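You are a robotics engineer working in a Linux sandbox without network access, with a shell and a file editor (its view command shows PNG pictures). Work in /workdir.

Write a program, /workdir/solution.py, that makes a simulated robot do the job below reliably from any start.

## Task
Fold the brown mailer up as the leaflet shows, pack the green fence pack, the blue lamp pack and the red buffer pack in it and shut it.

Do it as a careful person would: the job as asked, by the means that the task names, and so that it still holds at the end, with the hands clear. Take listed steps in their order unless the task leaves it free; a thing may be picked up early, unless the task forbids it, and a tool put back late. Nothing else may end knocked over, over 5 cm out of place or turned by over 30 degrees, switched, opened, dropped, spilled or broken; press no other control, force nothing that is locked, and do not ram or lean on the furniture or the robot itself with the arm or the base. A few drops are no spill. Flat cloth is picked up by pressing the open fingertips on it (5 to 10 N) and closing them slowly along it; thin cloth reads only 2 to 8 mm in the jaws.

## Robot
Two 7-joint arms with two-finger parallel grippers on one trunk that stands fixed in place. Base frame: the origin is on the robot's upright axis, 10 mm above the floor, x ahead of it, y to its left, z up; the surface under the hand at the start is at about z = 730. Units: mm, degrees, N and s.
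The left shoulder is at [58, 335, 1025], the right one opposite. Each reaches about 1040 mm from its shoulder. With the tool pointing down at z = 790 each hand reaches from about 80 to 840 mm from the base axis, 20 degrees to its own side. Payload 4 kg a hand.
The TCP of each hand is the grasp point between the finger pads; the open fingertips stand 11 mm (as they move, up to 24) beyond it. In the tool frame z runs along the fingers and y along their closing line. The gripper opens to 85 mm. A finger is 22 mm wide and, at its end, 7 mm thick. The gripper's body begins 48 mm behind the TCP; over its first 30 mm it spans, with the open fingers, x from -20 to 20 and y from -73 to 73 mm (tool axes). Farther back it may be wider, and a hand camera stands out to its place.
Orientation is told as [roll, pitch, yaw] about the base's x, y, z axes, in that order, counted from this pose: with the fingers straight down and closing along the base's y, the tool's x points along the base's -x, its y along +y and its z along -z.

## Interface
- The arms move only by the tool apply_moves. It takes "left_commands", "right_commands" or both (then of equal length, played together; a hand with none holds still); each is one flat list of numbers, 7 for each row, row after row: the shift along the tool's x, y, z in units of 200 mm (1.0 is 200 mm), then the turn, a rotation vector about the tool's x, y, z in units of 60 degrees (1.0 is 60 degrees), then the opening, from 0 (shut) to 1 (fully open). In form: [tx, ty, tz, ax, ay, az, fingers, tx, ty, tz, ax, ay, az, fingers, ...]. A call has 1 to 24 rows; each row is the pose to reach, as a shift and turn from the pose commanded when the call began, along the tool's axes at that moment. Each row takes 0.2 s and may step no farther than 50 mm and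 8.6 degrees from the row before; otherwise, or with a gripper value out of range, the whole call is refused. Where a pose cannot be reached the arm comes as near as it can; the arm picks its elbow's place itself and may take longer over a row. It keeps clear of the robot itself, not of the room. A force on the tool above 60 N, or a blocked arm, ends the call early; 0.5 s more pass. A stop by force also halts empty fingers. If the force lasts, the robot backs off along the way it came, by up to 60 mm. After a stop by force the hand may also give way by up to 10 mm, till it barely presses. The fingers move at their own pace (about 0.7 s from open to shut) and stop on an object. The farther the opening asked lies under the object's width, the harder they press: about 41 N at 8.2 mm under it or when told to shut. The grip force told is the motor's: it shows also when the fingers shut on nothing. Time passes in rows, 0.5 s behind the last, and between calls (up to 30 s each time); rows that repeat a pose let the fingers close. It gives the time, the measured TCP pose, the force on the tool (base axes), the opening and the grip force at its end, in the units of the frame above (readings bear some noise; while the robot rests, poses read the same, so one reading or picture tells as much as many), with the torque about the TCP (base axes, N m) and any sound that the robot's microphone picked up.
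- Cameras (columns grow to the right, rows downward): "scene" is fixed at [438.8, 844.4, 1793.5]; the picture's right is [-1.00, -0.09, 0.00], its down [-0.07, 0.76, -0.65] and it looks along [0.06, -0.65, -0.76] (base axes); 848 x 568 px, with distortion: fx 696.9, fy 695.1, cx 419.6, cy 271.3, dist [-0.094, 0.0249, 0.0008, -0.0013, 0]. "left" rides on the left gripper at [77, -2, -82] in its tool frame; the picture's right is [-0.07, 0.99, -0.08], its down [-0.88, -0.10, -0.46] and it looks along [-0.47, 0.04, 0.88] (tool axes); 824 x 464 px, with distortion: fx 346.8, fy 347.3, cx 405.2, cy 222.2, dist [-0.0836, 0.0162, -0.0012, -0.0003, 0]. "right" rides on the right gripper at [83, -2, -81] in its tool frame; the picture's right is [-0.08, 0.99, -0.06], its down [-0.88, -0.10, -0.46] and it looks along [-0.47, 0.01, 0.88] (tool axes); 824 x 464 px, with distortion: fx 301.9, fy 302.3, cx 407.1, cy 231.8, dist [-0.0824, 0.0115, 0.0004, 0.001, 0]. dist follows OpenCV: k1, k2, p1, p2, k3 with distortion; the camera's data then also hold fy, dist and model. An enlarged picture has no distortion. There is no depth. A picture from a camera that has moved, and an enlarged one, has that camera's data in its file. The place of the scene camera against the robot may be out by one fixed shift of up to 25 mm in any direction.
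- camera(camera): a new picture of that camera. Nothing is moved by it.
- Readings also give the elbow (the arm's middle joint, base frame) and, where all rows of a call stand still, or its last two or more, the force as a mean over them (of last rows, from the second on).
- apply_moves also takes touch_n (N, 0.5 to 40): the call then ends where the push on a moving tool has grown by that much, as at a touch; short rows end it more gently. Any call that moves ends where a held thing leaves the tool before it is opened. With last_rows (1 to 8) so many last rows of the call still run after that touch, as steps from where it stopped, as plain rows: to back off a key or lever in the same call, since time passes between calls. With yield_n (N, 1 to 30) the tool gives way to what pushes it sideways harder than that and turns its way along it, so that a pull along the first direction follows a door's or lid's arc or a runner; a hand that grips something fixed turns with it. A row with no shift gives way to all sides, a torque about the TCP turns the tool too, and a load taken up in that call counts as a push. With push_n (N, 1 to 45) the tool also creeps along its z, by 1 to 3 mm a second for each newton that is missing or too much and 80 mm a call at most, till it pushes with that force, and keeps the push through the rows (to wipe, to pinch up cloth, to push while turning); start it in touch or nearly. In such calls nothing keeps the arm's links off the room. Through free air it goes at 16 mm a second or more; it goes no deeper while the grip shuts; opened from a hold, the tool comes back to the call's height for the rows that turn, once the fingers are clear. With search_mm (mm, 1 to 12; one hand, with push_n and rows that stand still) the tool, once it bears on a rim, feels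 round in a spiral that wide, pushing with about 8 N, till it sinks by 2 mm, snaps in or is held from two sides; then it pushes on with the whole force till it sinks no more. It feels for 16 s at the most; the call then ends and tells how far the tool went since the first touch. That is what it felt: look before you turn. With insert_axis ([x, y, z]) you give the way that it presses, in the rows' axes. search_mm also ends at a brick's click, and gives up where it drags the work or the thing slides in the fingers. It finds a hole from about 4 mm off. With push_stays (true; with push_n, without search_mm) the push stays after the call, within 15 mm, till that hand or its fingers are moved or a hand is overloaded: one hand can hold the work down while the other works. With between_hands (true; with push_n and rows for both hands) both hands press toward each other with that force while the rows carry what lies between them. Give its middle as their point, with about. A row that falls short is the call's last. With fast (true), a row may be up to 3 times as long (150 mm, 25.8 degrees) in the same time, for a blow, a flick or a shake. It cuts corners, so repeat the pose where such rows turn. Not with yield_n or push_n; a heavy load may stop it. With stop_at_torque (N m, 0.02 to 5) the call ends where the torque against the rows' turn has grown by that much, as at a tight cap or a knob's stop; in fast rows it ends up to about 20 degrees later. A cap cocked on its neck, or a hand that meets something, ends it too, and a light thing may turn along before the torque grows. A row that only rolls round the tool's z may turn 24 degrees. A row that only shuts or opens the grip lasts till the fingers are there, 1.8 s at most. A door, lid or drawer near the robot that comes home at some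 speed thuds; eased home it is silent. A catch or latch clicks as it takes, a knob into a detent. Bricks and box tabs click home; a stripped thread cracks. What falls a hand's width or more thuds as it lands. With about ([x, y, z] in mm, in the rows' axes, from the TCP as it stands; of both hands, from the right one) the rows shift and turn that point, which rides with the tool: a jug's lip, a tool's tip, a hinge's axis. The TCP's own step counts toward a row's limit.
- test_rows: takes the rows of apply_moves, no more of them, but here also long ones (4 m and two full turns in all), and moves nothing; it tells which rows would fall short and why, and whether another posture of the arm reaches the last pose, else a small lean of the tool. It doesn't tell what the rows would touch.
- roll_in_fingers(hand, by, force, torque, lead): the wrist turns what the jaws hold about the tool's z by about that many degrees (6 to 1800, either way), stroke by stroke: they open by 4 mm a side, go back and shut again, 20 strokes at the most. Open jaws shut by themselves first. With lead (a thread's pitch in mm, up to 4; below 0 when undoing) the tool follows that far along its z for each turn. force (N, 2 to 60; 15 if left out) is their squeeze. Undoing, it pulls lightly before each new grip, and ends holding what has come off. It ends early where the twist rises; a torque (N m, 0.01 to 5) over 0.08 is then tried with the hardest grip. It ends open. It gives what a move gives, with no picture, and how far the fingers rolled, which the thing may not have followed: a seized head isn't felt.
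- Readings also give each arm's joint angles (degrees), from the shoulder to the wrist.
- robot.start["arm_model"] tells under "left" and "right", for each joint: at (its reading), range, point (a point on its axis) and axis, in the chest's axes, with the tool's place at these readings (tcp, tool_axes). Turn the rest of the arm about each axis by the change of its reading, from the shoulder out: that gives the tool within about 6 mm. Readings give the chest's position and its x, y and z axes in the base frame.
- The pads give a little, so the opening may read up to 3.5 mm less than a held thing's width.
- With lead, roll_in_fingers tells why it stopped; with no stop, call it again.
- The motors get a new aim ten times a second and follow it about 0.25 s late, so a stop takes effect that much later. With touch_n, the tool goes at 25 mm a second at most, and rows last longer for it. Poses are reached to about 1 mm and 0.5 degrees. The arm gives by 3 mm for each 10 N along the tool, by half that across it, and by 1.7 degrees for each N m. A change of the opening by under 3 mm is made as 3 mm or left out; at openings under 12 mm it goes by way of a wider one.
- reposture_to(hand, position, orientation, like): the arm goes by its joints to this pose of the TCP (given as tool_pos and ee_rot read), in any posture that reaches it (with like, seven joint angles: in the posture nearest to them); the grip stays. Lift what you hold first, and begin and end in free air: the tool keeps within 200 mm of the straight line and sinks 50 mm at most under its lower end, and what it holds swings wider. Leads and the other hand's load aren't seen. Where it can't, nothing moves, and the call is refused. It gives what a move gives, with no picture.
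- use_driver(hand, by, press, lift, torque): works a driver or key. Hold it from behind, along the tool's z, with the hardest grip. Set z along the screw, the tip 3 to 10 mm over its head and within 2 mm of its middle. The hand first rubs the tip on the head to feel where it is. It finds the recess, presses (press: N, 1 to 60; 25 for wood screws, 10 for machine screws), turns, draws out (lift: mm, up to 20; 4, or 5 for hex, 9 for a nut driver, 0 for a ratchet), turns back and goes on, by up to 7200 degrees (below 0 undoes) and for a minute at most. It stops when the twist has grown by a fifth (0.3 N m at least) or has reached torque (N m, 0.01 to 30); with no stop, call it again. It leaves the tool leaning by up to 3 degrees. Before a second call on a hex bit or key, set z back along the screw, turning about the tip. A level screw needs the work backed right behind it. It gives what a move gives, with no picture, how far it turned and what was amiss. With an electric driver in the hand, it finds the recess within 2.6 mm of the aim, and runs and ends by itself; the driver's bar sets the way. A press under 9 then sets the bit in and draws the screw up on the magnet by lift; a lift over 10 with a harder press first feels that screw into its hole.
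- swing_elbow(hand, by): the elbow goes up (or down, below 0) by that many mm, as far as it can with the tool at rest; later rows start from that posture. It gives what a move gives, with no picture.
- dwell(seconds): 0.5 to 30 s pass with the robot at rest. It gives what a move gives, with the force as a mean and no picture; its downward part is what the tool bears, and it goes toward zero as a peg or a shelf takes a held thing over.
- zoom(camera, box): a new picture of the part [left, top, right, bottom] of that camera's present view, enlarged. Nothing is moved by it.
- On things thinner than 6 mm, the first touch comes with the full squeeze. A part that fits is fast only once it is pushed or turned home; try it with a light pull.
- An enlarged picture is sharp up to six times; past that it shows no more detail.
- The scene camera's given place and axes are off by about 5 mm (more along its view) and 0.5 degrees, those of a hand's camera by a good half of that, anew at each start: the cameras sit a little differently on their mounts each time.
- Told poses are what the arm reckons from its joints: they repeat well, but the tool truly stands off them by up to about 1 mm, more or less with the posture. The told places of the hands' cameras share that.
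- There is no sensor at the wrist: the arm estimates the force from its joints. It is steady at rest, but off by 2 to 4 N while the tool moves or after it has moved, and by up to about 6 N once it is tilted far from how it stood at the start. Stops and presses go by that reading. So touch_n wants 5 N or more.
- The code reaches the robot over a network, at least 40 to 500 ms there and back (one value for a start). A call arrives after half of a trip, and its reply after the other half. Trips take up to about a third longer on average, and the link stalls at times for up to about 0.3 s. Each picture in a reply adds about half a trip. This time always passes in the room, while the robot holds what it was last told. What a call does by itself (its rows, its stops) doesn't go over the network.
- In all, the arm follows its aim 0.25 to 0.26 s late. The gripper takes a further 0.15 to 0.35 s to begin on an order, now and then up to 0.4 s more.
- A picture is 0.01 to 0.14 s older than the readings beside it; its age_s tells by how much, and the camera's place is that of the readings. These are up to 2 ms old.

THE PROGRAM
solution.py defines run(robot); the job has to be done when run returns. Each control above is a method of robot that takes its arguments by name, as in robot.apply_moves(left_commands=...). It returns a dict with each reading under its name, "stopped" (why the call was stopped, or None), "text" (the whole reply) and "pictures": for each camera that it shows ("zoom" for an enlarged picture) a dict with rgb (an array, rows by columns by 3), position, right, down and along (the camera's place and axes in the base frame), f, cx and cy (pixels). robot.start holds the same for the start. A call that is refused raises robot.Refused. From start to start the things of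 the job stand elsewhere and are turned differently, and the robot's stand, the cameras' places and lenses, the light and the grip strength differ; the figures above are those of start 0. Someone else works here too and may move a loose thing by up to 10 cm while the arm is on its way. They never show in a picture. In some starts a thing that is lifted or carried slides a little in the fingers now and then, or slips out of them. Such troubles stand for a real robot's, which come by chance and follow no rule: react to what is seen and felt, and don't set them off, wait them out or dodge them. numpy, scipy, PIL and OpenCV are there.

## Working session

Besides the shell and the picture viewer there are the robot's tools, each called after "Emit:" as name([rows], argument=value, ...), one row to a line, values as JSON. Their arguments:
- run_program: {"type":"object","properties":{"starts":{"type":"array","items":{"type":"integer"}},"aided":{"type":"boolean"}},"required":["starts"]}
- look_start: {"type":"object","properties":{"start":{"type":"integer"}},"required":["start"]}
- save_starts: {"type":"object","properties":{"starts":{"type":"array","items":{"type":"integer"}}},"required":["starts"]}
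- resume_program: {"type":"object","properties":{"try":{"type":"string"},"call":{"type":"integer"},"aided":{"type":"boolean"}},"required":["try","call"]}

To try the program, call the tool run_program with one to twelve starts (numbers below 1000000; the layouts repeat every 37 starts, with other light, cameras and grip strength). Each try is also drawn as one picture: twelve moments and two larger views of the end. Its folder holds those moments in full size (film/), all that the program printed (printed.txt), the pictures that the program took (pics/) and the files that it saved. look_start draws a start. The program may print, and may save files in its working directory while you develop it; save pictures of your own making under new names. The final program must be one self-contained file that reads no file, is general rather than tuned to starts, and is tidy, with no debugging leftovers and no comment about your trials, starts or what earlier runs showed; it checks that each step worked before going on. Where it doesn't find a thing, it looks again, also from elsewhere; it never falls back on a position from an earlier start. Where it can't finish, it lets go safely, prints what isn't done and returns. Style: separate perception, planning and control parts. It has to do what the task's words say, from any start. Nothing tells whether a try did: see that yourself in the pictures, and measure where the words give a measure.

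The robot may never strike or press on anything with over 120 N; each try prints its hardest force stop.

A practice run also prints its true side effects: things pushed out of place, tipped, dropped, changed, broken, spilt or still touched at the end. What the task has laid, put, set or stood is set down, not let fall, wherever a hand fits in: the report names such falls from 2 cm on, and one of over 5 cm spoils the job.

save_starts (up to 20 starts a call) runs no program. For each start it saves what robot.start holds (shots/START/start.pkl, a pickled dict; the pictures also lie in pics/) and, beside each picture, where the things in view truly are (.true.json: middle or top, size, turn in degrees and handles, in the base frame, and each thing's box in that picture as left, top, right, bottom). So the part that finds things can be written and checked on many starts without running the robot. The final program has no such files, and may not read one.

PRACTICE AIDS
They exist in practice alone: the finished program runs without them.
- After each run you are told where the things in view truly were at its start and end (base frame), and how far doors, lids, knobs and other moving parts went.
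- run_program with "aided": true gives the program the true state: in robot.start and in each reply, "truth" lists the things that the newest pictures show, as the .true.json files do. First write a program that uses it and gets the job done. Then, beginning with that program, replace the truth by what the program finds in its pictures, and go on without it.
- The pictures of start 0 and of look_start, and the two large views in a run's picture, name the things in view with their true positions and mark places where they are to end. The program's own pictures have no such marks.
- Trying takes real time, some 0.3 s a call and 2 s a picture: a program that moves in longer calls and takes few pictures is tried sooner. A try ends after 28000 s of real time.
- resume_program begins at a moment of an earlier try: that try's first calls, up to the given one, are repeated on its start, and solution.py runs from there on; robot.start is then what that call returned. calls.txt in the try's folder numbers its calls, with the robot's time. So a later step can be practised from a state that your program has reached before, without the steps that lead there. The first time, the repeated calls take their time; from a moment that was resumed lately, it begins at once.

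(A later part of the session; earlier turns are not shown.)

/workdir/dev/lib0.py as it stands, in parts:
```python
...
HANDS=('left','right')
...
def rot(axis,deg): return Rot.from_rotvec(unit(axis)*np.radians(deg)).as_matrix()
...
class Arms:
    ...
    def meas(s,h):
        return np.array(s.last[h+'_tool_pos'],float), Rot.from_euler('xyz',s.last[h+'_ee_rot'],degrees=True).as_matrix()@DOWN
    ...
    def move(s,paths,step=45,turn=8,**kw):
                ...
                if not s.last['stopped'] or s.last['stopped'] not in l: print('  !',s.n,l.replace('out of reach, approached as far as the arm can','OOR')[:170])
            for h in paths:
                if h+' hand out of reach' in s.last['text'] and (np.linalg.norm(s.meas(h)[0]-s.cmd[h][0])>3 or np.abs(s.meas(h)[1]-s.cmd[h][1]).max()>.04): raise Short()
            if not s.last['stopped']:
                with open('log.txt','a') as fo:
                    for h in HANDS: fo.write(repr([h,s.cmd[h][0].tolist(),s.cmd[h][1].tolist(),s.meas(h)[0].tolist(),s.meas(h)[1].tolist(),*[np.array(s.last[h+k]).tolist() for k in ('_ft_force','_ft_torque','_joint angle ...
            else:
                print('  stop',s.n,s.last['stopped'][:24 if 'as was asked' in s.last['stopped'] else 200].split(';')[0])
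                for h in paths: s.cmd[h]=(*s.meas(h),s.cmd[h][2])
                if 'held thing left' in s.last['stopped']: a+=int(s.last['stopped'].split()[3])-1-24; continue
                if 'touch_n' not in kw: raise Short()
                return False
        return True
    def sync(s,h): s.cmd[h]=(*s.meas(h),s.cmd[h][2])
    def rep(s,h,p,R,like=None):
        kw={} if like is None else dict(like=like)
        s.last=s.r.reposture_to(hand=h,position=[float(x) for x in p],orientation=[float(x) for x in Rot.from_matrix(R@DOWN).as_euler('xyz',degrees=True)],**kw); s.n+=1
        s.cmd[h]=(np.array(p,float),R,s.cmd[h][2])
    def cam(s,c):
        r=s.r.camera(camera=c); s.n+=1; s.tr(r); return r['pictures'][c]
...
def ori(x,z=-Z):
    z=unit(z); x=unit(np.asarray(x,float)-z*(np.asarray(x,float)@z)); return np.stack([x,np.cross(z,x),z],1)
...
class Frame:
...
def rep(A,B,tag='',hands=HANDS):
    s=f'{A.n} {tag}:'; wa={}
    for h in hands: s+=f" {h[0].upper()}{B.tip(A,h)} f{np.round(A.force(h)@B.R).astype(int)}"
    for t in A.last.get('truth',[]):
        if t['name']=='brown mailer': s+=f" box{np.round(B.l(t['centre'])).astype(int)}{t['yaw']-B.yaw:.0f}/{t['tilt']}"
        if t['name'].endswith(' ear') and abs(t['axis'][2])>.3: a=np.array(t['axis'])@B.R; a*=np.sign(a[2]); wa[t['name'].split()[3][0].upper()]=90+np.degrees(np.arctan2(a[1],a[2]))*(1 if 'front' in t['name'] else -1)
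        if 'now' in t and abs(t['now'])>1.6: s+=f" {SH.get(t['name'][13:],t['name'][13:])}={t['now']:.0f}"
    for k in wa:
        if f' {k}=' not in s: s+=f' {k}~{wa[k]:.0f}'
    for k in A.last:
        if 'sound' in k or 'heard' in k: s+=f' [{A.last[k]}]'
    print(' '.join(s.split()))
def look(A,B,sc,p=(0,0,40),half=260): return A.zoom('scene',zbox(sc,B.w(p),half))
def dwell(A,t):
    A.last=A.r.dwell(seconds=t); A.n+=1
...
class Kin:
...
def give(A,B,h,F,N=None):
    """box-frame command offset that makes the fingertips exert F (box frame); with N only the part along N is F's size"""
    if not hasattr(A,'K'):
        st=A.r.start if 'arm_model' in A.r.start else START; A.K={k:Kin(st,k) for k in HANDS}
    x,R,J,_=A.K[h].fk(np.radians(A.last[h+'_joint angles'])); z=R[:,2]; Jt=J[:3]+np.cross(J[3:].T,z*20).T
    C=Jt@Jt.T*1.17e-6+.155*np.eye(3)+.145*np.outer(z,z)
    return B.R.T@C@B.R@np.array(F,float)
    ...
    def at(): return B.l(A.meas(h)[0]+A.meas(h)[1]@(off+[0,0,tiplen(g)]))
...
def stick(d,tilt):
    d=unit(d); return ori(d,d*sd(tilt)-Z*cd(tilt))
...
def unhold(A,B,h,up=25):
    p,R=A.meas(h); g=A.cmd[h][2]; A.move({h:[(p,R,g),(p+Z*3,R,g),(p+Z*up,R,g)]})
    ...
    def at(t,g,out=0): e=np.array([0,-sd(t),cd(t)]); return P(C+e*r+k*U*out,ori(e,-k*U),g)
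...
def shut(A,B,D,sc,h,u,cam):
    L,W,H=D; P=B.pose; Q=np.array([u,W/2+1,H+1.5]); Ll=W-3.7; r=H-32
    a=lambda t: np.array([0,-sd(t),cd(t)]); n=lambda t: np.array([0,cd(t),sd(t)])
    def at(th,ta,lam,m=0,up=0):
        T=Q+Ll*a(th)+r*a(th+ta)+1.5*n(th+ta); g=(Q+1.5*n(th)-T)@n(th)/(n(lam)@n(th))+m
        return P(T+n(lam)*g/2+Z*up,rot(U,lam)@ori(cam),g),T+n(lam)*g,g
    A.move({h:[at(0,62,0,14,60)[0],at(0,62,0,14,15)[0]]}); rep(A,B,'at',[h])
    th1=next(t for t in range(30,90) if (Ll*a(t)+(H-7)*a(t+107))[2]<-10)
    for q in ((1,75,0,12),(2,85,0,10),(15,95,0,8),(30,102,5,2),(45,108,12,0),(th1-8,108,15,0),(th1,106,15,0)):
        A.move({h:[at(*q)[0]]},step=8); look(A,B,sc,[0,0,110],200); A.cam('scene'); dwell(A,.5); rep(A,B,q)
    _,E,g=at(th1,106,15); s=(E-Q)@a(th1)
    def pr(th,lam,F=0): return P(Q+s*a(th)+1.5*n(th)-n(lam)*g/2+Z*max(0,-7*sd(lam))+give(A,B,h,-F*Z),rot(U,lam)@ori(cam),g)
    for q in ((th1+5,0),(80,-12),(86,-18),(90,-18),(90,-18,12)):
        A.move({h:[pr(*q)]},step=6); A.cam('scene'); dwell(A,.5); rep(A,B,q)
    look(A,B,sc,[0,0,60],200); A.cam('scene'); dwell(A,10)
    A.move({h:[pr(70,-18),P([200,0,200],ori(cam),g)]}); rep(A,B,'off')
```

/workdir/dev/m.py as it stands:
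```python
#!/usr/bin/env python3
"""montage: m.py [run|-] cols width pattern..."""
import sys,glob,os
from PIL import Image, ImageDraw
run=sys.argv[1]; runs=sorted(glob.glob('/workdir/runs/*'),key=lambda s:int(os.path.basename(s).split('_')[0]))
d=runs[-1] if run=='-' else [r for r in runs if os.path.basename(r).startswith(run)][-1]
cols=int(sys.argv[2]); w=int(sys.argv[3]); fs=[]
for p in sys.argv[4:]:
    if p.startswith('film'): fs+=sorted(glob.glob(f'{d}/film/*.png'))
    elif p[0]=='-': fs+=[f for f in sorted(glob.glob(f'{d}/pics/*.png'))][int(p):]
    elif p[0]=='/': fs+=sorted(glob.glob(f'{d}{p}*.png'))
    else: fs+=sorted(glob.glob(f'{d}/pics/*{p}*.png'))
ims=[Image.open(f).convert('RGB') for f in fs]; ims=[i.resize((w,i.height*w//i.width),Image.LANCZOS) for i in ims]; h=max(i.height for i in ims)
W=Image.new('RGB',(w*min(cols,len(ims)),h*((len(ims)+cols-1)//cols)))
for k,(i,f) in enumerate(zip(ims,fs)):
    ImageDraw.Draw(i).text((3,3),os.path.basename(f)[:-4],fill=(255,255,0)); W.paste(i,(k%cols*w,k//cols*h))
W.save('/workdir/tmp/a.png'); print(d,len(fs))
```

View /workdir/tmp/a.png

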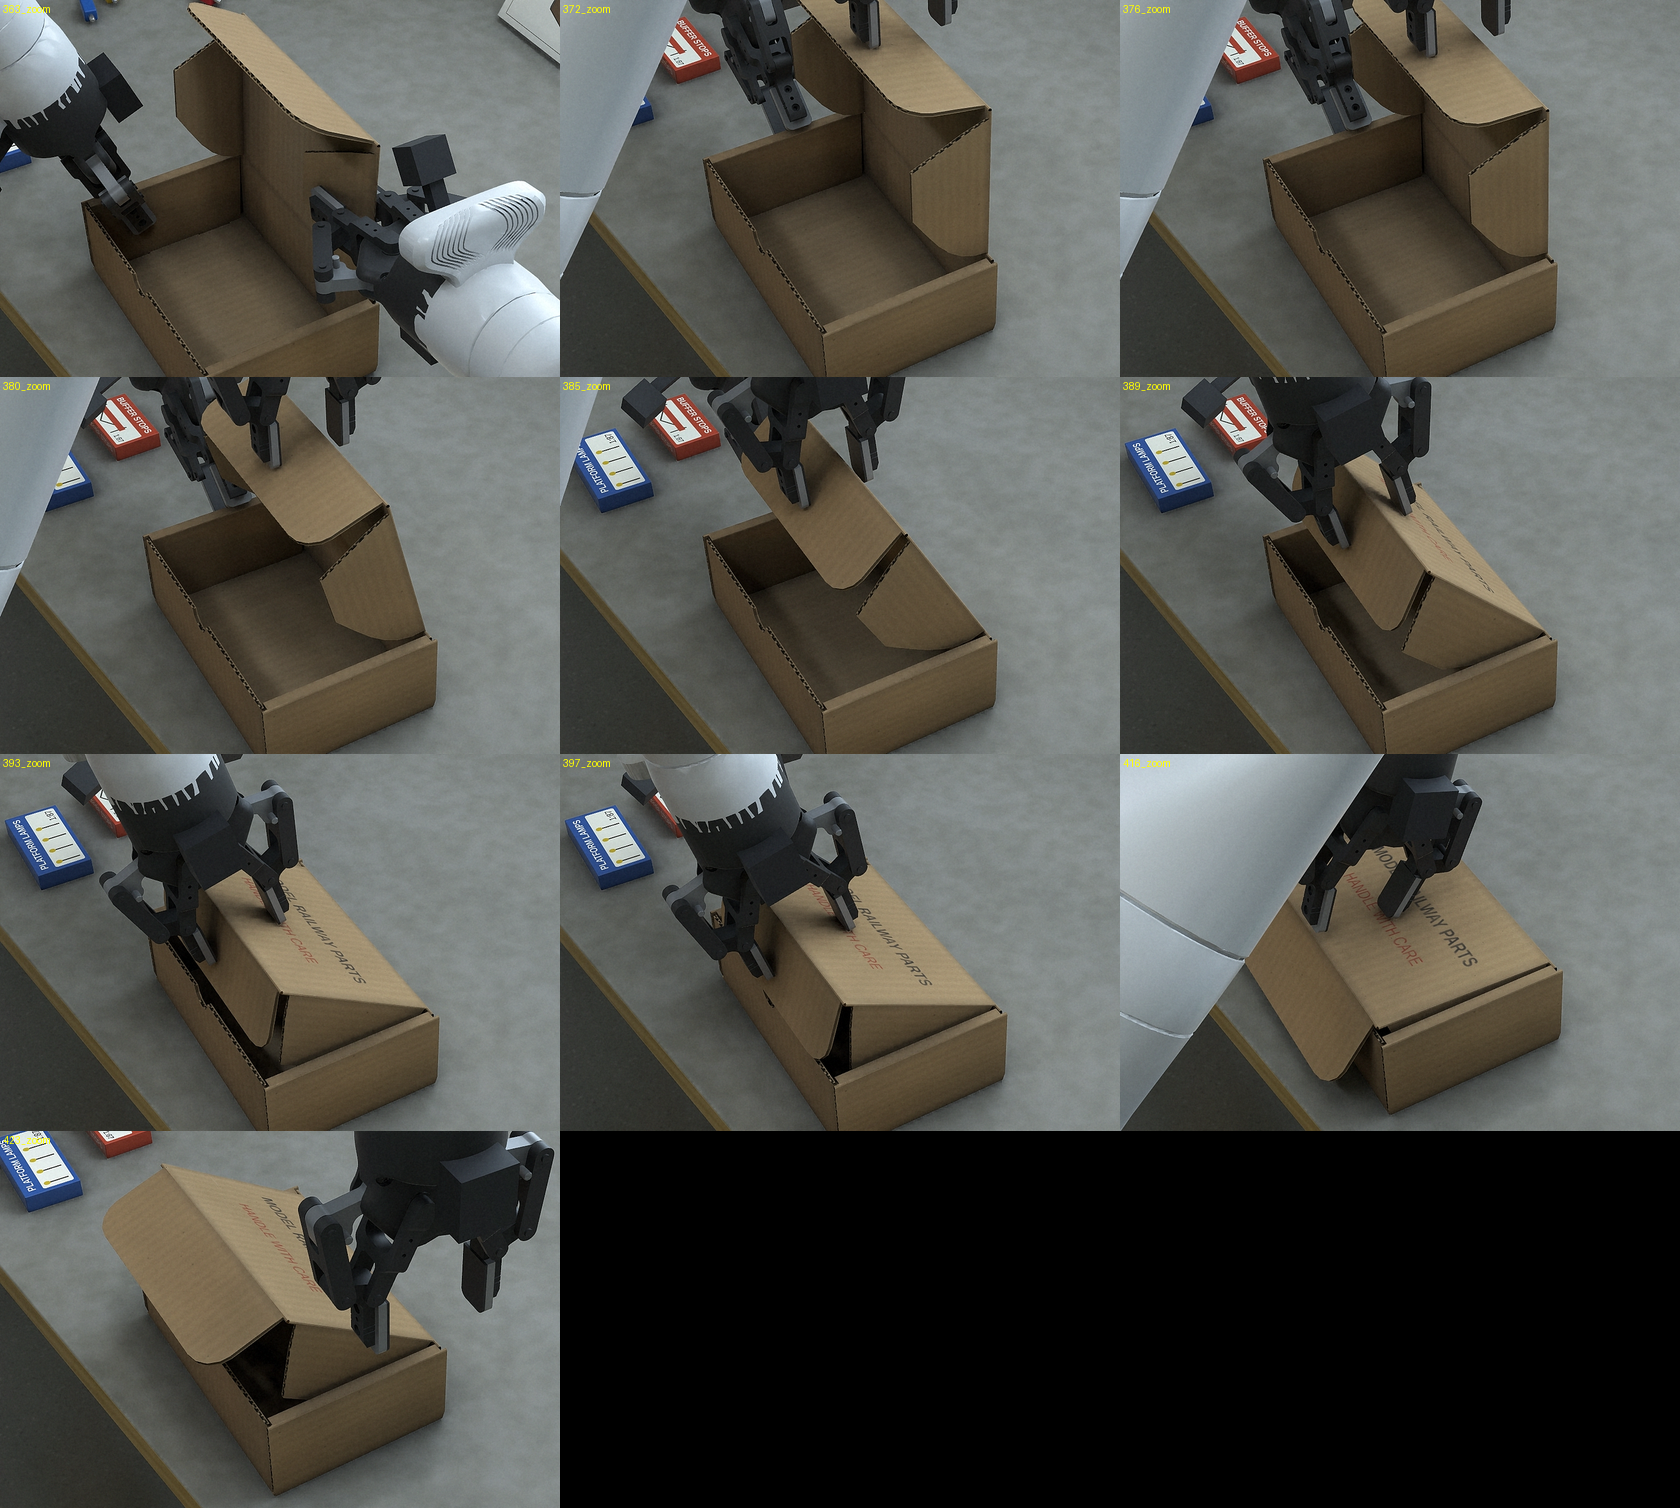

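```bash
cd /workdir && python3 - <<'E'
s=open('/workdir/dev/lib0.py').read()
s=s.replace("""                for h in paths: s.cmd[h]=(*s.meas(h),s.cmd[h][2])
                if 'held thing left' in s.last['stopped']: a+=int(s.last['stopped'].split()[3])-1-24; continue
""","""                back={h:[s.cmd[h]] for h in HANDS if h not in paths}; why=s.last['stopped']
                for h in HANDS: s.sync(h)
                if back: s.move(back)
                if 'held thing left' in why: a+=int(why.split()[3])-1-24; continue
""")
s=s.replace("a(t+107))[2]<-10","a(t+114))[2]<-10").replace("(45,108,12,0),(th1-8,108,15,0),(th1,106,15,0)","(45,112,12,0),(th1-8,114,15,0),(th1,113,15,0)").replace("at(th1,106,15)","at(th1,113,15)").replace("((1,75,0,12),(2,85,0,10)","((2,85,0,10)")
s=s.replace("A.move({h:[at(*q)[0]]},step=8); look(A,B,sc,[0,0,110],200); A.cam('scene'); dwell(A,.5); rep(A,B,q)","A.move({h:[at(*q)[0]]},step=8); A.cam('scene'); dwell(A,.5); rep(A,B,q)")
s=s.replace("if 'now' in t and abs(t['now'])>1.6:","if 'now' in t and abs(t['now'])>1.6 and not any(w in t['name'] for w in getattr(A,'mute',())):")
open('/workdir/dev/lib0.py','w').write(s)
E
cat > dev/e.py <<'E'
def run(robot):
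    A=Arms(robot); B=Frame([467,-5,741.5],-91); D=L,W,H=211,134,67; A.mute=('ear','inner','outer','top')
    sc=A.cam('scene'); P=B.pose; h='right'; o='left'
    RH=rot(V,-50)@ori(-V); off=ori(-V).T@(U*15); e=np.array([-L/2+2,10,H+3])
    A.cmd[o]=P(e+give(A,B,o,-25*Z),RH,30,off)
    A.move({h:[P([220,50,300],stick(-U,60),45),P([150,50,300],ori(-U),45)]})
    shut(A,B,D,sc,h,0,-U)
    unhold(A,B,o); A.move({o:[P([-250,0,200],ori(-V),30)]}); dwell(A,30); look(A,B,sc,[0,0,60],160); A.cam('scene'); dwell(A,.5); rep(A,B,'end')
E
dev/mk
```

```text
(no output)
```

Emit:
resume_program(try="043_start19", call=312, aided=true)

```text
start 19: the program ran to its end; ended at 1129 s after 52 calls; force stops 0; side effects: none; picture: runs/044_start19/film.png
truly, at the start (base frame, mm): brown mailer middle [515.0, -13.0, 743.0], turned -103.0 degrees; green fence pack middle [534.0, -325.0, 749.0], turned 155.0 degrees; brown mailer inside top [519.0, -14.0, 744.0], turned -103.0 degrees; blue lamp pack middle [382.0, 306.0, 750.0], turned 89.0 degrees; red buffer pack middle [464.0, 337.0, 749.0], turned -88.0 degrees; brown mailer left inner wall middle [563.0, 195.0, 743.0], turned to 0.0 degrees (shut 90.0, open 0.0); brown mailer left front ear middle [448.0, 139.0, 743.0], turned to -0.0 degrees (shut 90.0, open 0.0); brown mailer left wall top middle [555.0, 160.0, 743.0], turned to 0.0 degrees (shut 90.0, open 0.0); brown mailer left outer wall middle [546.0, 123.0, 743.0], turned to 0.0 degrees (shut 90.0, open 0.0); blue plug middle [546.0, 464.0, 748.0], turned 102.0 degrees; brown mailer right outer wall middle [484.0, -149.0, 743.0], turned to 0.0 degrees (shut 90.0, open 0.0); brown mailer right wall top middle [475.0, -185.0, 743.0], turned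 to 0.0 degrees (shut 90.0, open 0.0); brown mailer right front ear middle [388.0, -119.0, 743.0], turned to -0.0 degrees (shut 90.0, open 0.0); brown mailer right inner wall middle [467.0, -220.0, 743.0], turned to 0.0 degrees (shut 90.0, open 0.0); brown mailer left back ear middle [641.0, 94.0, 743.0], turned to 0.0 degrees (shut 90.0, open 0.0); yellow plug middle [578.0, 486.0, 748.0], turned 103.0 degrees
truly, at the end (base frame, mm): brown mailer middle [464.0, -12.0, 743.0], turned -91.0 degrees; green fence pack middle [534.0, -325.0, 749.0], turned 155.0 degrees; brown mailer inside top [469.0, -12.0, 744.0], turned -91.0 degrees; blue lamp pack middle [382.0, 306.0, 750.0], turned 89.0 degrees; red buffer pack middle [464.0, 337.0, 749.0], turned -88.0 degrees; brown mailer right wall top middle [463.0, -114.0, 810.0], turned to 88.3 degrees (shut 90.0, open 0.0); brown mailer right outer wall middle [463.0, -117.0, 777.0], turned to 89.6 degrees (shut 90.0, open 0.0); brown mailer right lid wing middle [464.0, -105.0, 783.0], turned to 92.1 degrees (shut 90.0, open 0.0); brown mailer right inner wall middle [463.0, -110.0, 777.0], turned to 91.1 degrees (shut 90.0, open 0.0); brown mailer right front ear middle [425.0, -113.0, 775.0], turned to 89.6 degrees (shut 90.0, open 0.0); brown mailer left wall top middle [466.0, 91.0, 810.0], turned to 93.4 degrees (shut 90.0, open 0.0); brown mailer left outer wall middle [466.0, 94.0, 777.0], turned to 89.6 degrees (shut 90.0, open 0.0); brown mailer left lid wing middle [468.0, 82.0, 783.0], turned to 92.0 degrees (shut 90.0, open 0.0); brown mailer left inner wall middle [466.0, 87.0, 777.0], turned to 86.0 degrees (shut 90.0, open 0.0); brown mailer lid middle [465.0, -12.0, 808.0], turned to 91.3 degrees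 (shut 90.0, open 0.0); brown mailer left front ear middle [429.0, 92.0, 775.0], turned to 89.6 degrees (shut 90.0, open 0.0)
truly, parts that move: brown mailer left inner wall turns from 90 (shut) to 0 (open) degrees: 0 at the start, 0 to 86 on the way, 86 at the end; brown mailer left front ear turns from 90 (shut) to 0 (open) degrees: -0 at the start, -0 to 89.6 on the way, 89.6 at the end; brown mailer left wall top turns from 90 (shut) to 0 (open) degrees: 0 at the start, 0 to 94.6 on the way, 93.4 at the end; brown mailer left outer wall turns from 90 (shut) to 0 (open) degrees: 0 at the start, 0 to 90.3 on the way, 89.6 at the end; brown mailer right outer wall turns from 90 (shut) to 0 (open) degrees: 0 at the start, 0 to 89.7 on the way, 89.6 at the end; brown mailer right wall top turns from 90 (shut) to 0 (open) degrees: 0 at the start, 0 to 89.5 on the way, 88.3 at the end; brown mailer right front ear turns from 90 (shut) to 0 (open) degrees: -0 at the start, -0 to 89.6 on the way, 89.6 at the end; brown mailer right inner wall turns from 90 (shut) to 0 (open) degrees: 0 at the start, 0 to 91.1 on the way, 91.1 at the end
3 at: R[ -0. 60.7 231.6] f[0 2 1] box[ 1 -1 2]0/0 tuck flap=62 lw=92 B=90 rw=92 F=90
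6 (2, 85, 0, 10): L[-113.6 10.1 55.2] f[-3 1 19] R[ -0.2 51.6 203. ] f[-1 2 3] box[ 1 -1 2]0/0 tuck flap=86 lw=92 rw=92 B=90 F=90
9 (15, 95, 0, 8): L[-113.5 10.1 55.2] f[-3 1 19] R[ -0.1 24.4 184.8] f[1 3 5] box[ 1 -1 2]0/0 tuck flap=97 lw=92 lid=12 rw=92 B=91 F=90
  stop 10 stopped in row 5 (right hand): the held thing left the tool
14 (30, 102, 5, 2): L[-114. 10.2 55.1] f[-4 2 23] R[ 0.1 -3.5 162.4] f[3 1 4] box[ 1 -2 2]0/0 tuck flap=104 lw=92 lid=25 rw=92 B=91 F=90
  stop 15 stopped in row 5 (right hand): the held thing left the tool
19 (45, 112, 12, 0): L[-114.3 10.1 54.7] f[-2 1 21] R[ -1.4 -20.1 135.1] f[1 3 5] box[ 2 -2 2]0/0 tuck flap=113 lw=92 lid=41 rw=92 F=90 B=91
22 (60, 114, 15, 0): L[-114.4 10.1 54.7] f[-2 1 21] R[ -1.7 -28.9 106.6] f[ 1 -1 4] box[ 2 -2 2]0/0 tuck flap=114 lw=92 lid=57 F=90 rw=92 B=91
25 (68, 113, 15, 0): L[-114.4 10.1 54.7] f[-2 1 21] R[ -1.6 -28.7 91.1] f[1 0 5] box[ 2 -2 2]0/0 tuck flap=112 lid=65 lw=92 F=90 rw=92 B=90
28 (73, 0): L[-114.4 10.1 54.7] f[-2 1 21] R[ -1.8 -30.8 93.6] f[1 0 5] box[ 2 -2 2]0/0 lid=69 tuck flap=109 lw=92 F=90 rw=92 B=90
31 (80, -12): L[-114.5 10.1 54.7] f[-2 1 21] R[ -1.6 -29.9 98.4] f[ 4 -3 15] box[ 2 -2 2]0/0 lid=71 lw=92 tuck flap=102 F=90 rw=92 B=89
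  stop 32 stopped in row 1 (right hand): the held thing left the tool
36 (86, -18): L[-114.5 10. 54. ] f[-3 3 19] R[ -0.1 -31.6 85.2] f[ 0 1 -1] box[ 3 -2 2]0/0 lid=87 lw=92 tuck flap=93 F=90 B=90 rw=92
39 (90, -18): L[-114.5 9.9 54. ] f[-3 3 19] R[ -0.4 -31. 82. ] f[1 1 3] box[ 3 -2 2]0/0 lid=88 lw=92 tuck flap=92 F=90 B=90 rw=92
42 (90, -18, 12): L[-114.5 9.8 54. ] f[-3 3 19] R[ -0.2 -31.7 76.7] f[-2 3 6] box[ 3 -2 2]0/0 lid=91 lw=92 tuck flap=88 F=90 B=91 rw=92
46 off: L[-114.5 9.7 53.9] f[-3 2 19] R[199.9 -0.7 199.7] f[2 3 0] box[ 3 -2 2]0/0 lw=92 lid=91 B=91 tuck flap=88 F=90 rw=92
52 end: L[-248.7 0. 199.6] f[0 1 0] R[199.5 -0. 199.5] f[1 2 0] box[ 7 -3 2]0/0 rw=92 lw=92 lid=91 F~89
```

```bash
cd /workdir
python3 dev/m.py - 2 700 zoom
```

```text
/workdir/runs/044_start19 2
```

View /workdir/tmp/a.png

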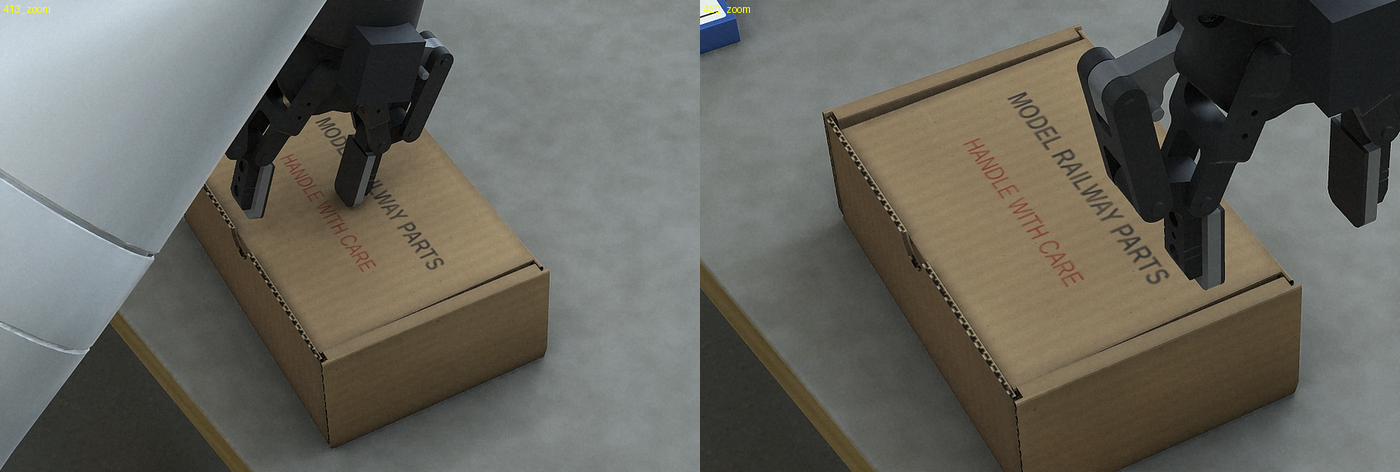

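```bash
cd /workdir && cat tmp/lay.py | head -40; ls shots/3 shots/3/pics
```

```text
import sys; sys.path.insert(0,'dev')
from lib0 import *; from u import *; import pickle
ims=[]
for s in range(20):
    T={}
    for c in ('scene','left','right'):
        j=json.load(open(f'shots/{s}/pics/000_{c}.true.json')); 
        for t in [v for v in j.values() if isinstance(v,list)][0]: T[t['name']]=t
    m=T.get('brown mailer'); z=m['centre'][2] if m else 738
    pic=load(f'shots/{s}/pics/000_scene.png'); S=.3
    y,x=np.meshgrid(np.arange(600,-600,-1/S),np.arange(1100,0,-1/S)); uv=project(pic,np.stack([x,y,0*x+z],-1)).astype(np.float32)
    I=cv2.remap(pic['rgb'],uv[...,0],uv[...,1],cv2.INTER_AREA)
    for yy in (335,-335): cv2.circle(I,(int((600-yy)*S),int((1100-58)*S)),4,(255,0,0),-1)
    cv2.putText(I,f"{s} {m and m['centre'][:2]} {m and m['yaw']}",(3,14),0,.5,(255,255,0),1); ims.append(I)
cv2.imwrite('tmp/a.png',np.vstack([np.hstack(ims[i:i+5]) for i in range(0,20,5)])[...,::-1])
shots/3:
pics
start.pkl

shots/3/pics:
000_left.json
000_left.png
000_left.true.json
000_right.json
000_right.png
000_right.true.json
000_scene.json
000_scene.png
000_scene.true.json
```

```bash
cd /workdir && python3 tmp/lay.py
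```

```text
(no output)
```

View /workdir/tmp/a.png

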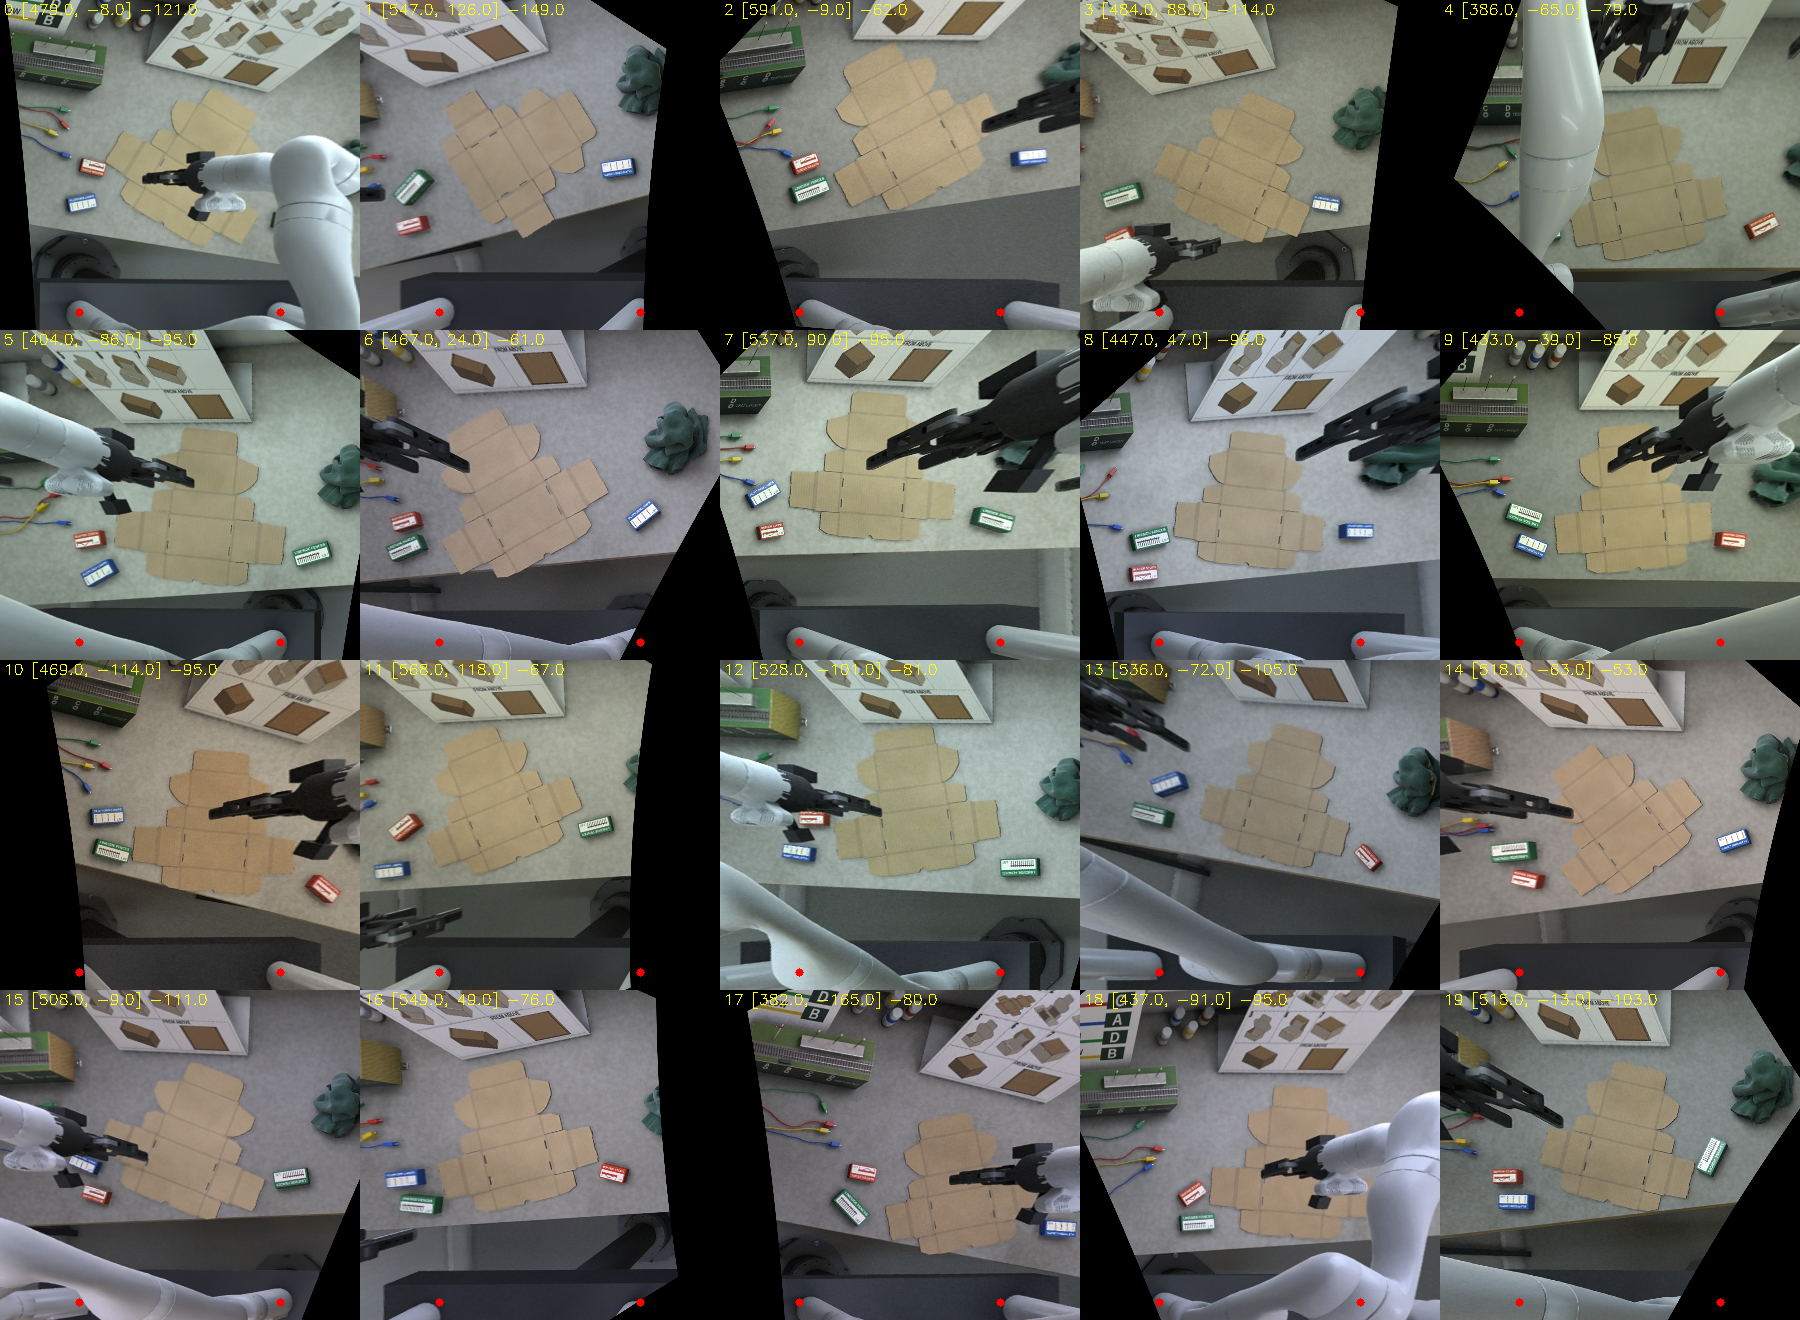

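```bash
cd /workdir && ls runs | tr '\n' ' '; for r in $(ls runs | grep -E '^02[2-9]_start19'); do echo "=== $r $(tail -1 runs/$r/calls.txt)"; done; for r in $(ls -d runs/02*_start12); do echo $r; sed -n '/^def run/,/^_run/p' $r/solution.py; cat $r/printed.txt | cut -c1-160; done
```

```text
002_start0 003_start2 004_start2 005_start2 006_start2 007_start2 008_start2 009_start2 010_start2 011_start2 012_start19 012_start8 013_start19 014_start19 015_start19 016_start19 017_start19 018_start19 019_start19 020_start19 021_start19 022_start19 023_start19 024_start15 024_start17 024_start18 024_start4 024_start5 024_start8 024_start9 025_start12 025_start15 025_start8 025_start9 026_start19 027_start19 028_start19 029_start19 030_start19 031_start19 032_start19 033_start15 033_start19 034_start19 035_start19 036_start19 037_start19 038_start19 039_start19 040_start19 041_start19 042_start19 043_start19 044_start19 === 022_start19 37 126.4 s dwell
=== 023_start19 69 558.3 s dwell
=== 026_start19 71 560.1 s apply_moves
=== 027_start19 100 600.4 s dwell
=== 028_start19 98 597.7 s dwell
=== 029_start19 115 634.1 s apply_moves
runs/025_start12
def run(robot):
    A=Arms(robot); sc,B,L,W,H=survey(A)
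    P=B.pose; R=ori(-U); u=50; ve=-W/2-H; RL=rot(U,-12)@ori(V); h='right'
    A.move({'right':[P([200,ve,150],R,0),P([u,ve-10,100],R,0)],'left':[P([-150,0,150],ori(U),85),P([-100,0,100],RL,85)]})
    A.move({'left':[P([0,40,40],RL,85)]}); A.cam('right')
    hold(A,B,'left',[0,40,5],RL,85,38)
    off=R.T@(V*7); G=lambda f: give(A,B,h,f); E=np.array([u,ve,0.]); F=17
    A.move({h:[P(E-V*9+Z*8,R,0,off)]}); f0=A.force(h)@B.R
    def at(): return B.l(A.meas(h)[0]+A.meas(h)[1]@(off+[0,0,tiplen(0)]))
    dn=G(-3*Z)
    A.move({h:[P(E+V*k+dn,R,0,off) for k in (-7,-4,-2,0)]+[P(E+dn+G(V*F),R,0,off)]},step=3); rep(A,B,'push')
    C=at(); r=-C[1]-W/2+1
    arc=lambda a,r: np.array([u,1-W/2-r*cd(a),r*sd(a)])
    A.move({h:[P(arc(a,r)+G(rot(U,-a)@[0,F,7*min(1,a/19)]),R,0,off) for a in (0,2,5,9,14,20,27,34,41,48,55,62,69,76,83,90)]}); dwell(A,10); rep(A,B,'arc')
    A.move({h:[P(arc(a,r+d),R,0,off) for a,d in ((83,0),(76,2),(72,6),(72,30))]},step=8); print(ang(A,'front wall'))
_run=run
def run(robot):
    try: _run(robot)
    except Short: print('SHORT')
frame [ 528.  -101.   740.5] -81.0 225.0 132.0 72.0
8 hold: L[-2.1 39.6 4.6] f[-2 -1 41] box[0 0 2]0/0
10 push: L[-2.2 39.8 4.5] f[-2 -1 41] R[ 50.3 -142.5 0.5] f[ 2 -15 4] box[0 0 2]0/0
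12 arc: L[-2.8 41.4 4.3] f[-2 1 40] R[ 50.7 -70.3 67.5] f[ 1 -3 8] box[0 2 2]0/0 F=91
51.8
```

```bash
cd /workdir && for r in 028 029; do echo == $r; sed -n '/^def run/,/^_run/p' runs/${r}_start19/solution.py | head -n -4; cut -c1-150 runs/${r}_start19/printed.txt; done
```

```text
== 028
def run(robot):
    A=Arms(robot); B=Frame([513,-12,741.5],-102.5); L,W,H=211,134,67
    sc=A.cam('scene')
    P=B.pose; R=ori(-U); RL=rot(U,-15)@ori(V); h='right'; RP=ori(-U)
    a=83
    pw=lambda a,r,g,u=0,z=0,ro=0: P(rot(V,-ro)@[u,1.5-W/2-r*cd(a),1.5+r*sd(a)]+Z*z,rot(V,-ro)@rot(U,90-a)@RP,g)
    A.move({'left':[pw(a,H-38,0,z=30)]})
    B=Frame([470,-10,741.5],-95); P=B.pose
    A.move({'left':[pw(a,H-38,0,z=30),pw(a,H-38,0,z=50,ro=12)]},step=15,turn=3); rep(A,B,'moved')
    RS=stick(-U,50); r=H+W+11; ut=L/2-13.5-22
    A.move({h:[P([ut+100,W/2+r,120],RS,0),P([ut+70,W/2+r,11],RS,0),P([ut,W/2+r,11],RS,0)]}); rep(A,B,'stick'); look(A,B,sc,[0,100,30],330); A.cam('scene')
    A.move({'left':[pw(83,H-38,0)]},turn=3,step=12); rep(A,B,'down')
    A.move({'left':[pw(83,H-38,40),pw(83,H+20,40),P([0,-10,H+20],RP,0)]}); rep(A,B,'free'); look(A,B,sc,[80,W/2+r,30],130); A.cam('scene')
    RH=rot(U,15)@ori(V); A.move({'left':[P([0,-30,H+10],RH,85)]})
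    hold(A,B,'left',[0,-20,6],RH,85,30)
    arc=lambda a: P([ut,W/2+r*cd(a)+10*sd(a),max(11,r*sd(a)-25*cd(a))],RS,0)
    for a0,a1 in ((10,30),(30,55),(55,80)):
        A.move({h:[arc(a) for a in range(a0,a1+1,5)]}); look(A,B,sc,[0,60,100],330); dwell(A,.5); rep(A,B,a1)
3 moved: L[ -5.6 -68.9 79.1] f[ 2 -2 -1] R[183.4 -81.8 129.6] f[0 2 0] box[ 1 1 46]0/13 F=78 rfe=-1 lfe=-1 lo=2 B=1 lt=3
4 stick: L[-10.9 -75.2 75.7] f[-7 -7 0] R[ 77.4 285. 13.2] f[ 7 10 2] box[-11 -6 42]5/12 F=81 rw=3 rfe=-1 lfe=-1 lid=2 lo=2 B=1 lt=3
7 down: L[ -1. -68.8 30. ] f[-2 0 -2] R[ 71.4 279.3 11.3] f[1 3 1] box[-3 2 4]2/2 F=85 rw=6 lid=3 rfe=-1 lfe=-1 B=4 lt=1
8 free: L[ 0.6 -9.7 86.7] f[-1 0 -2] R[ 71.9 279.4 11.2] f[-1 1 2] box[-4 1 4]2/2 rw=6 F=83 lid=2 B=3 rfe=-1 lfe=-1 lbe=1
13 hold: L[ -1. -20.3 4.8] f[ 0 3 27] box[-5 0 2]3/0 F=83 rw=6 B=5 lid=3 rfe=-1 lfe=-1
16 30: L[ -1.3 -20.4 4.7] f[ 0 1 27] R[ 73.2 256.2 85. ] f[ 3 2 -1] box[-5 0 2]3/0 F=83 rw=6 B=22 lid=11 rfe=-1 lfe=-1
19 55: L[ -1.4 -20.3 4.7] f[-1 1 27] R[ 72.9 197.3 159.5] f[3 3 0] box[-5 0 2]3/0 F=83 rw=6 B=49 lid=11 rfe=-1 lfe=-1 lbe=1
22 80: L[ -1.5 -20.3 4.7] f[-1 1 27] R[ 71.1 114.2 204.6] f[1 3 2] box[-5 0 2]3/0 F=83 rw=6 B=76 lid=10 rfe=-1 lfe=-1 lbe=1
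== 029
def run(robot):
    A=Arms(robot); B=Frame([470,-5,741.5],-92.1); L,W,H=211,134,67
    sc=A.cam('scene'); P=B.pose; h='right'
    c=A.cmd['left']; A.cmd['left']=(c[0]+B.R@give(A,B,'left',-30*Z),c[1],c[2])
    RS=stick(-U,50); r=H+W+11; ut=L/2-13.5-22
    arc=lambda a,du=0: P([ut+du,W/2+r*cd(a)+10*sd(a),max(11,r*sd(a)-25*cd(a))],RS,0)
    A.move({h:[arc(a) for a in range(70,15,-10)]+[arc(20,100)]}); rep(A,B,'rel')
    unhold(A,B,'left')
    RH=rot(V,-30)@ori(V)
    A.move({'left':[P([-10,-30,100],ori(V),85),P([-150,-25,100],RH,0)]})
    hold(A,B,'left',[-165,-25,6],RH,0,25)
    def bw(a,r,u,t,b=0): return P([u,W/2-1.5+r*cd(a)+12*sd(a),1.5+r*sd(a)-12*cd(a)],rot(U,-b)@rot(V,t)@ori(V),0)
    A.move({h:[bw(15,r,ut+100,55),bw(15,r,ut,55)]}); rep(A,B,'under')
    A.move({h:[bw(a,r-a*.2,ut-a*.1,55) for a in range(20,101,10)]}); look(A,B,sc,[0,30,100],330); dwell(A,.5); rep(A,B,100)
    A.move({h:[bw(103,180,50,45,15),bw(106,130,40,30,15),bw(110,60,20,15,12)]}); look(A,B,sc,[0,30,100],330); dwell(A,.5); rep(A,B,110)
    A.move({h:[bw(a,60,20,15,5) for a in (120,130,141)]}); look(A,B,sc,[0,30,100],330); dwell(A,10); rep(A,B,141)
    A.move({h:[bw(a,60,20,15,max(5,122-a)) for a in (130,120,110,100,90,80,72)]}); rep(A,B,'back')
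    A.move({h:[bw(70,160,200,15,40)]}); look(A,B,sc,[0,30,100],330); dwell(A,.5); rep(A,B,'away')
2 rel: L[ 2.2 -19.9 4.6] f[-1 1 27] R[168.8 269.1 49.5] f[-1 2 1] box[0 0 2]0/0 F=83 rw=6 B=30 rfe=-1 lfe=-1 lbe=1
6 hold: L[-163.6 -26. 3.1] f[ 0 1 15] box[0 0 2]0/0 li=1 lfe=-1 rw=6 lbe=1 F=83 B=30 lw=1
7 under: L[-163.6 -26.1 3.1] f[ 1 2 15] R[ 70.1 273.5 44.9] f[0 3 2] box[0 0 2]0/0 li=1 lfe=-1 rw=6 lbe=1 F=83 B=30 lw=1
10 100: L[-163.7 -26.3 3.1] f[ 0 1 15] R[ 60.6 44.1 192.6] f[1 3 0] box[0 0 4]0/1 lt=1 lo=1 li=1 lfe=-1 rw=6 lid=8 lw=1 F=83
13 110: L[-163.6 -26.3 3.1] f[ 0 2 15] R[19.8 56.6 63.8] f[-1 3 4] box[0 0 2]0/0 lt=1 li=1 B=109 lid=2 lfe=-1 rw=6 lw=1 F=83
16 141: L[-163.5 -27. 3.2] f[ 0 1 15] R[20.4 26.5 49.2] f[-1 3 3] box[ 0 -3 2]-1/0 li=1 B=135 lfe=-1 lid=2 lbe=-2 lw=1 F=83 rw=6 rbe=-2 rfe=-1
  ! 17 right hand OOR: row 10 (row 10: joint 6 at its end (1 is at the shoulder); short by 8.0 mm and 5.0 degrees)
SHORT
```

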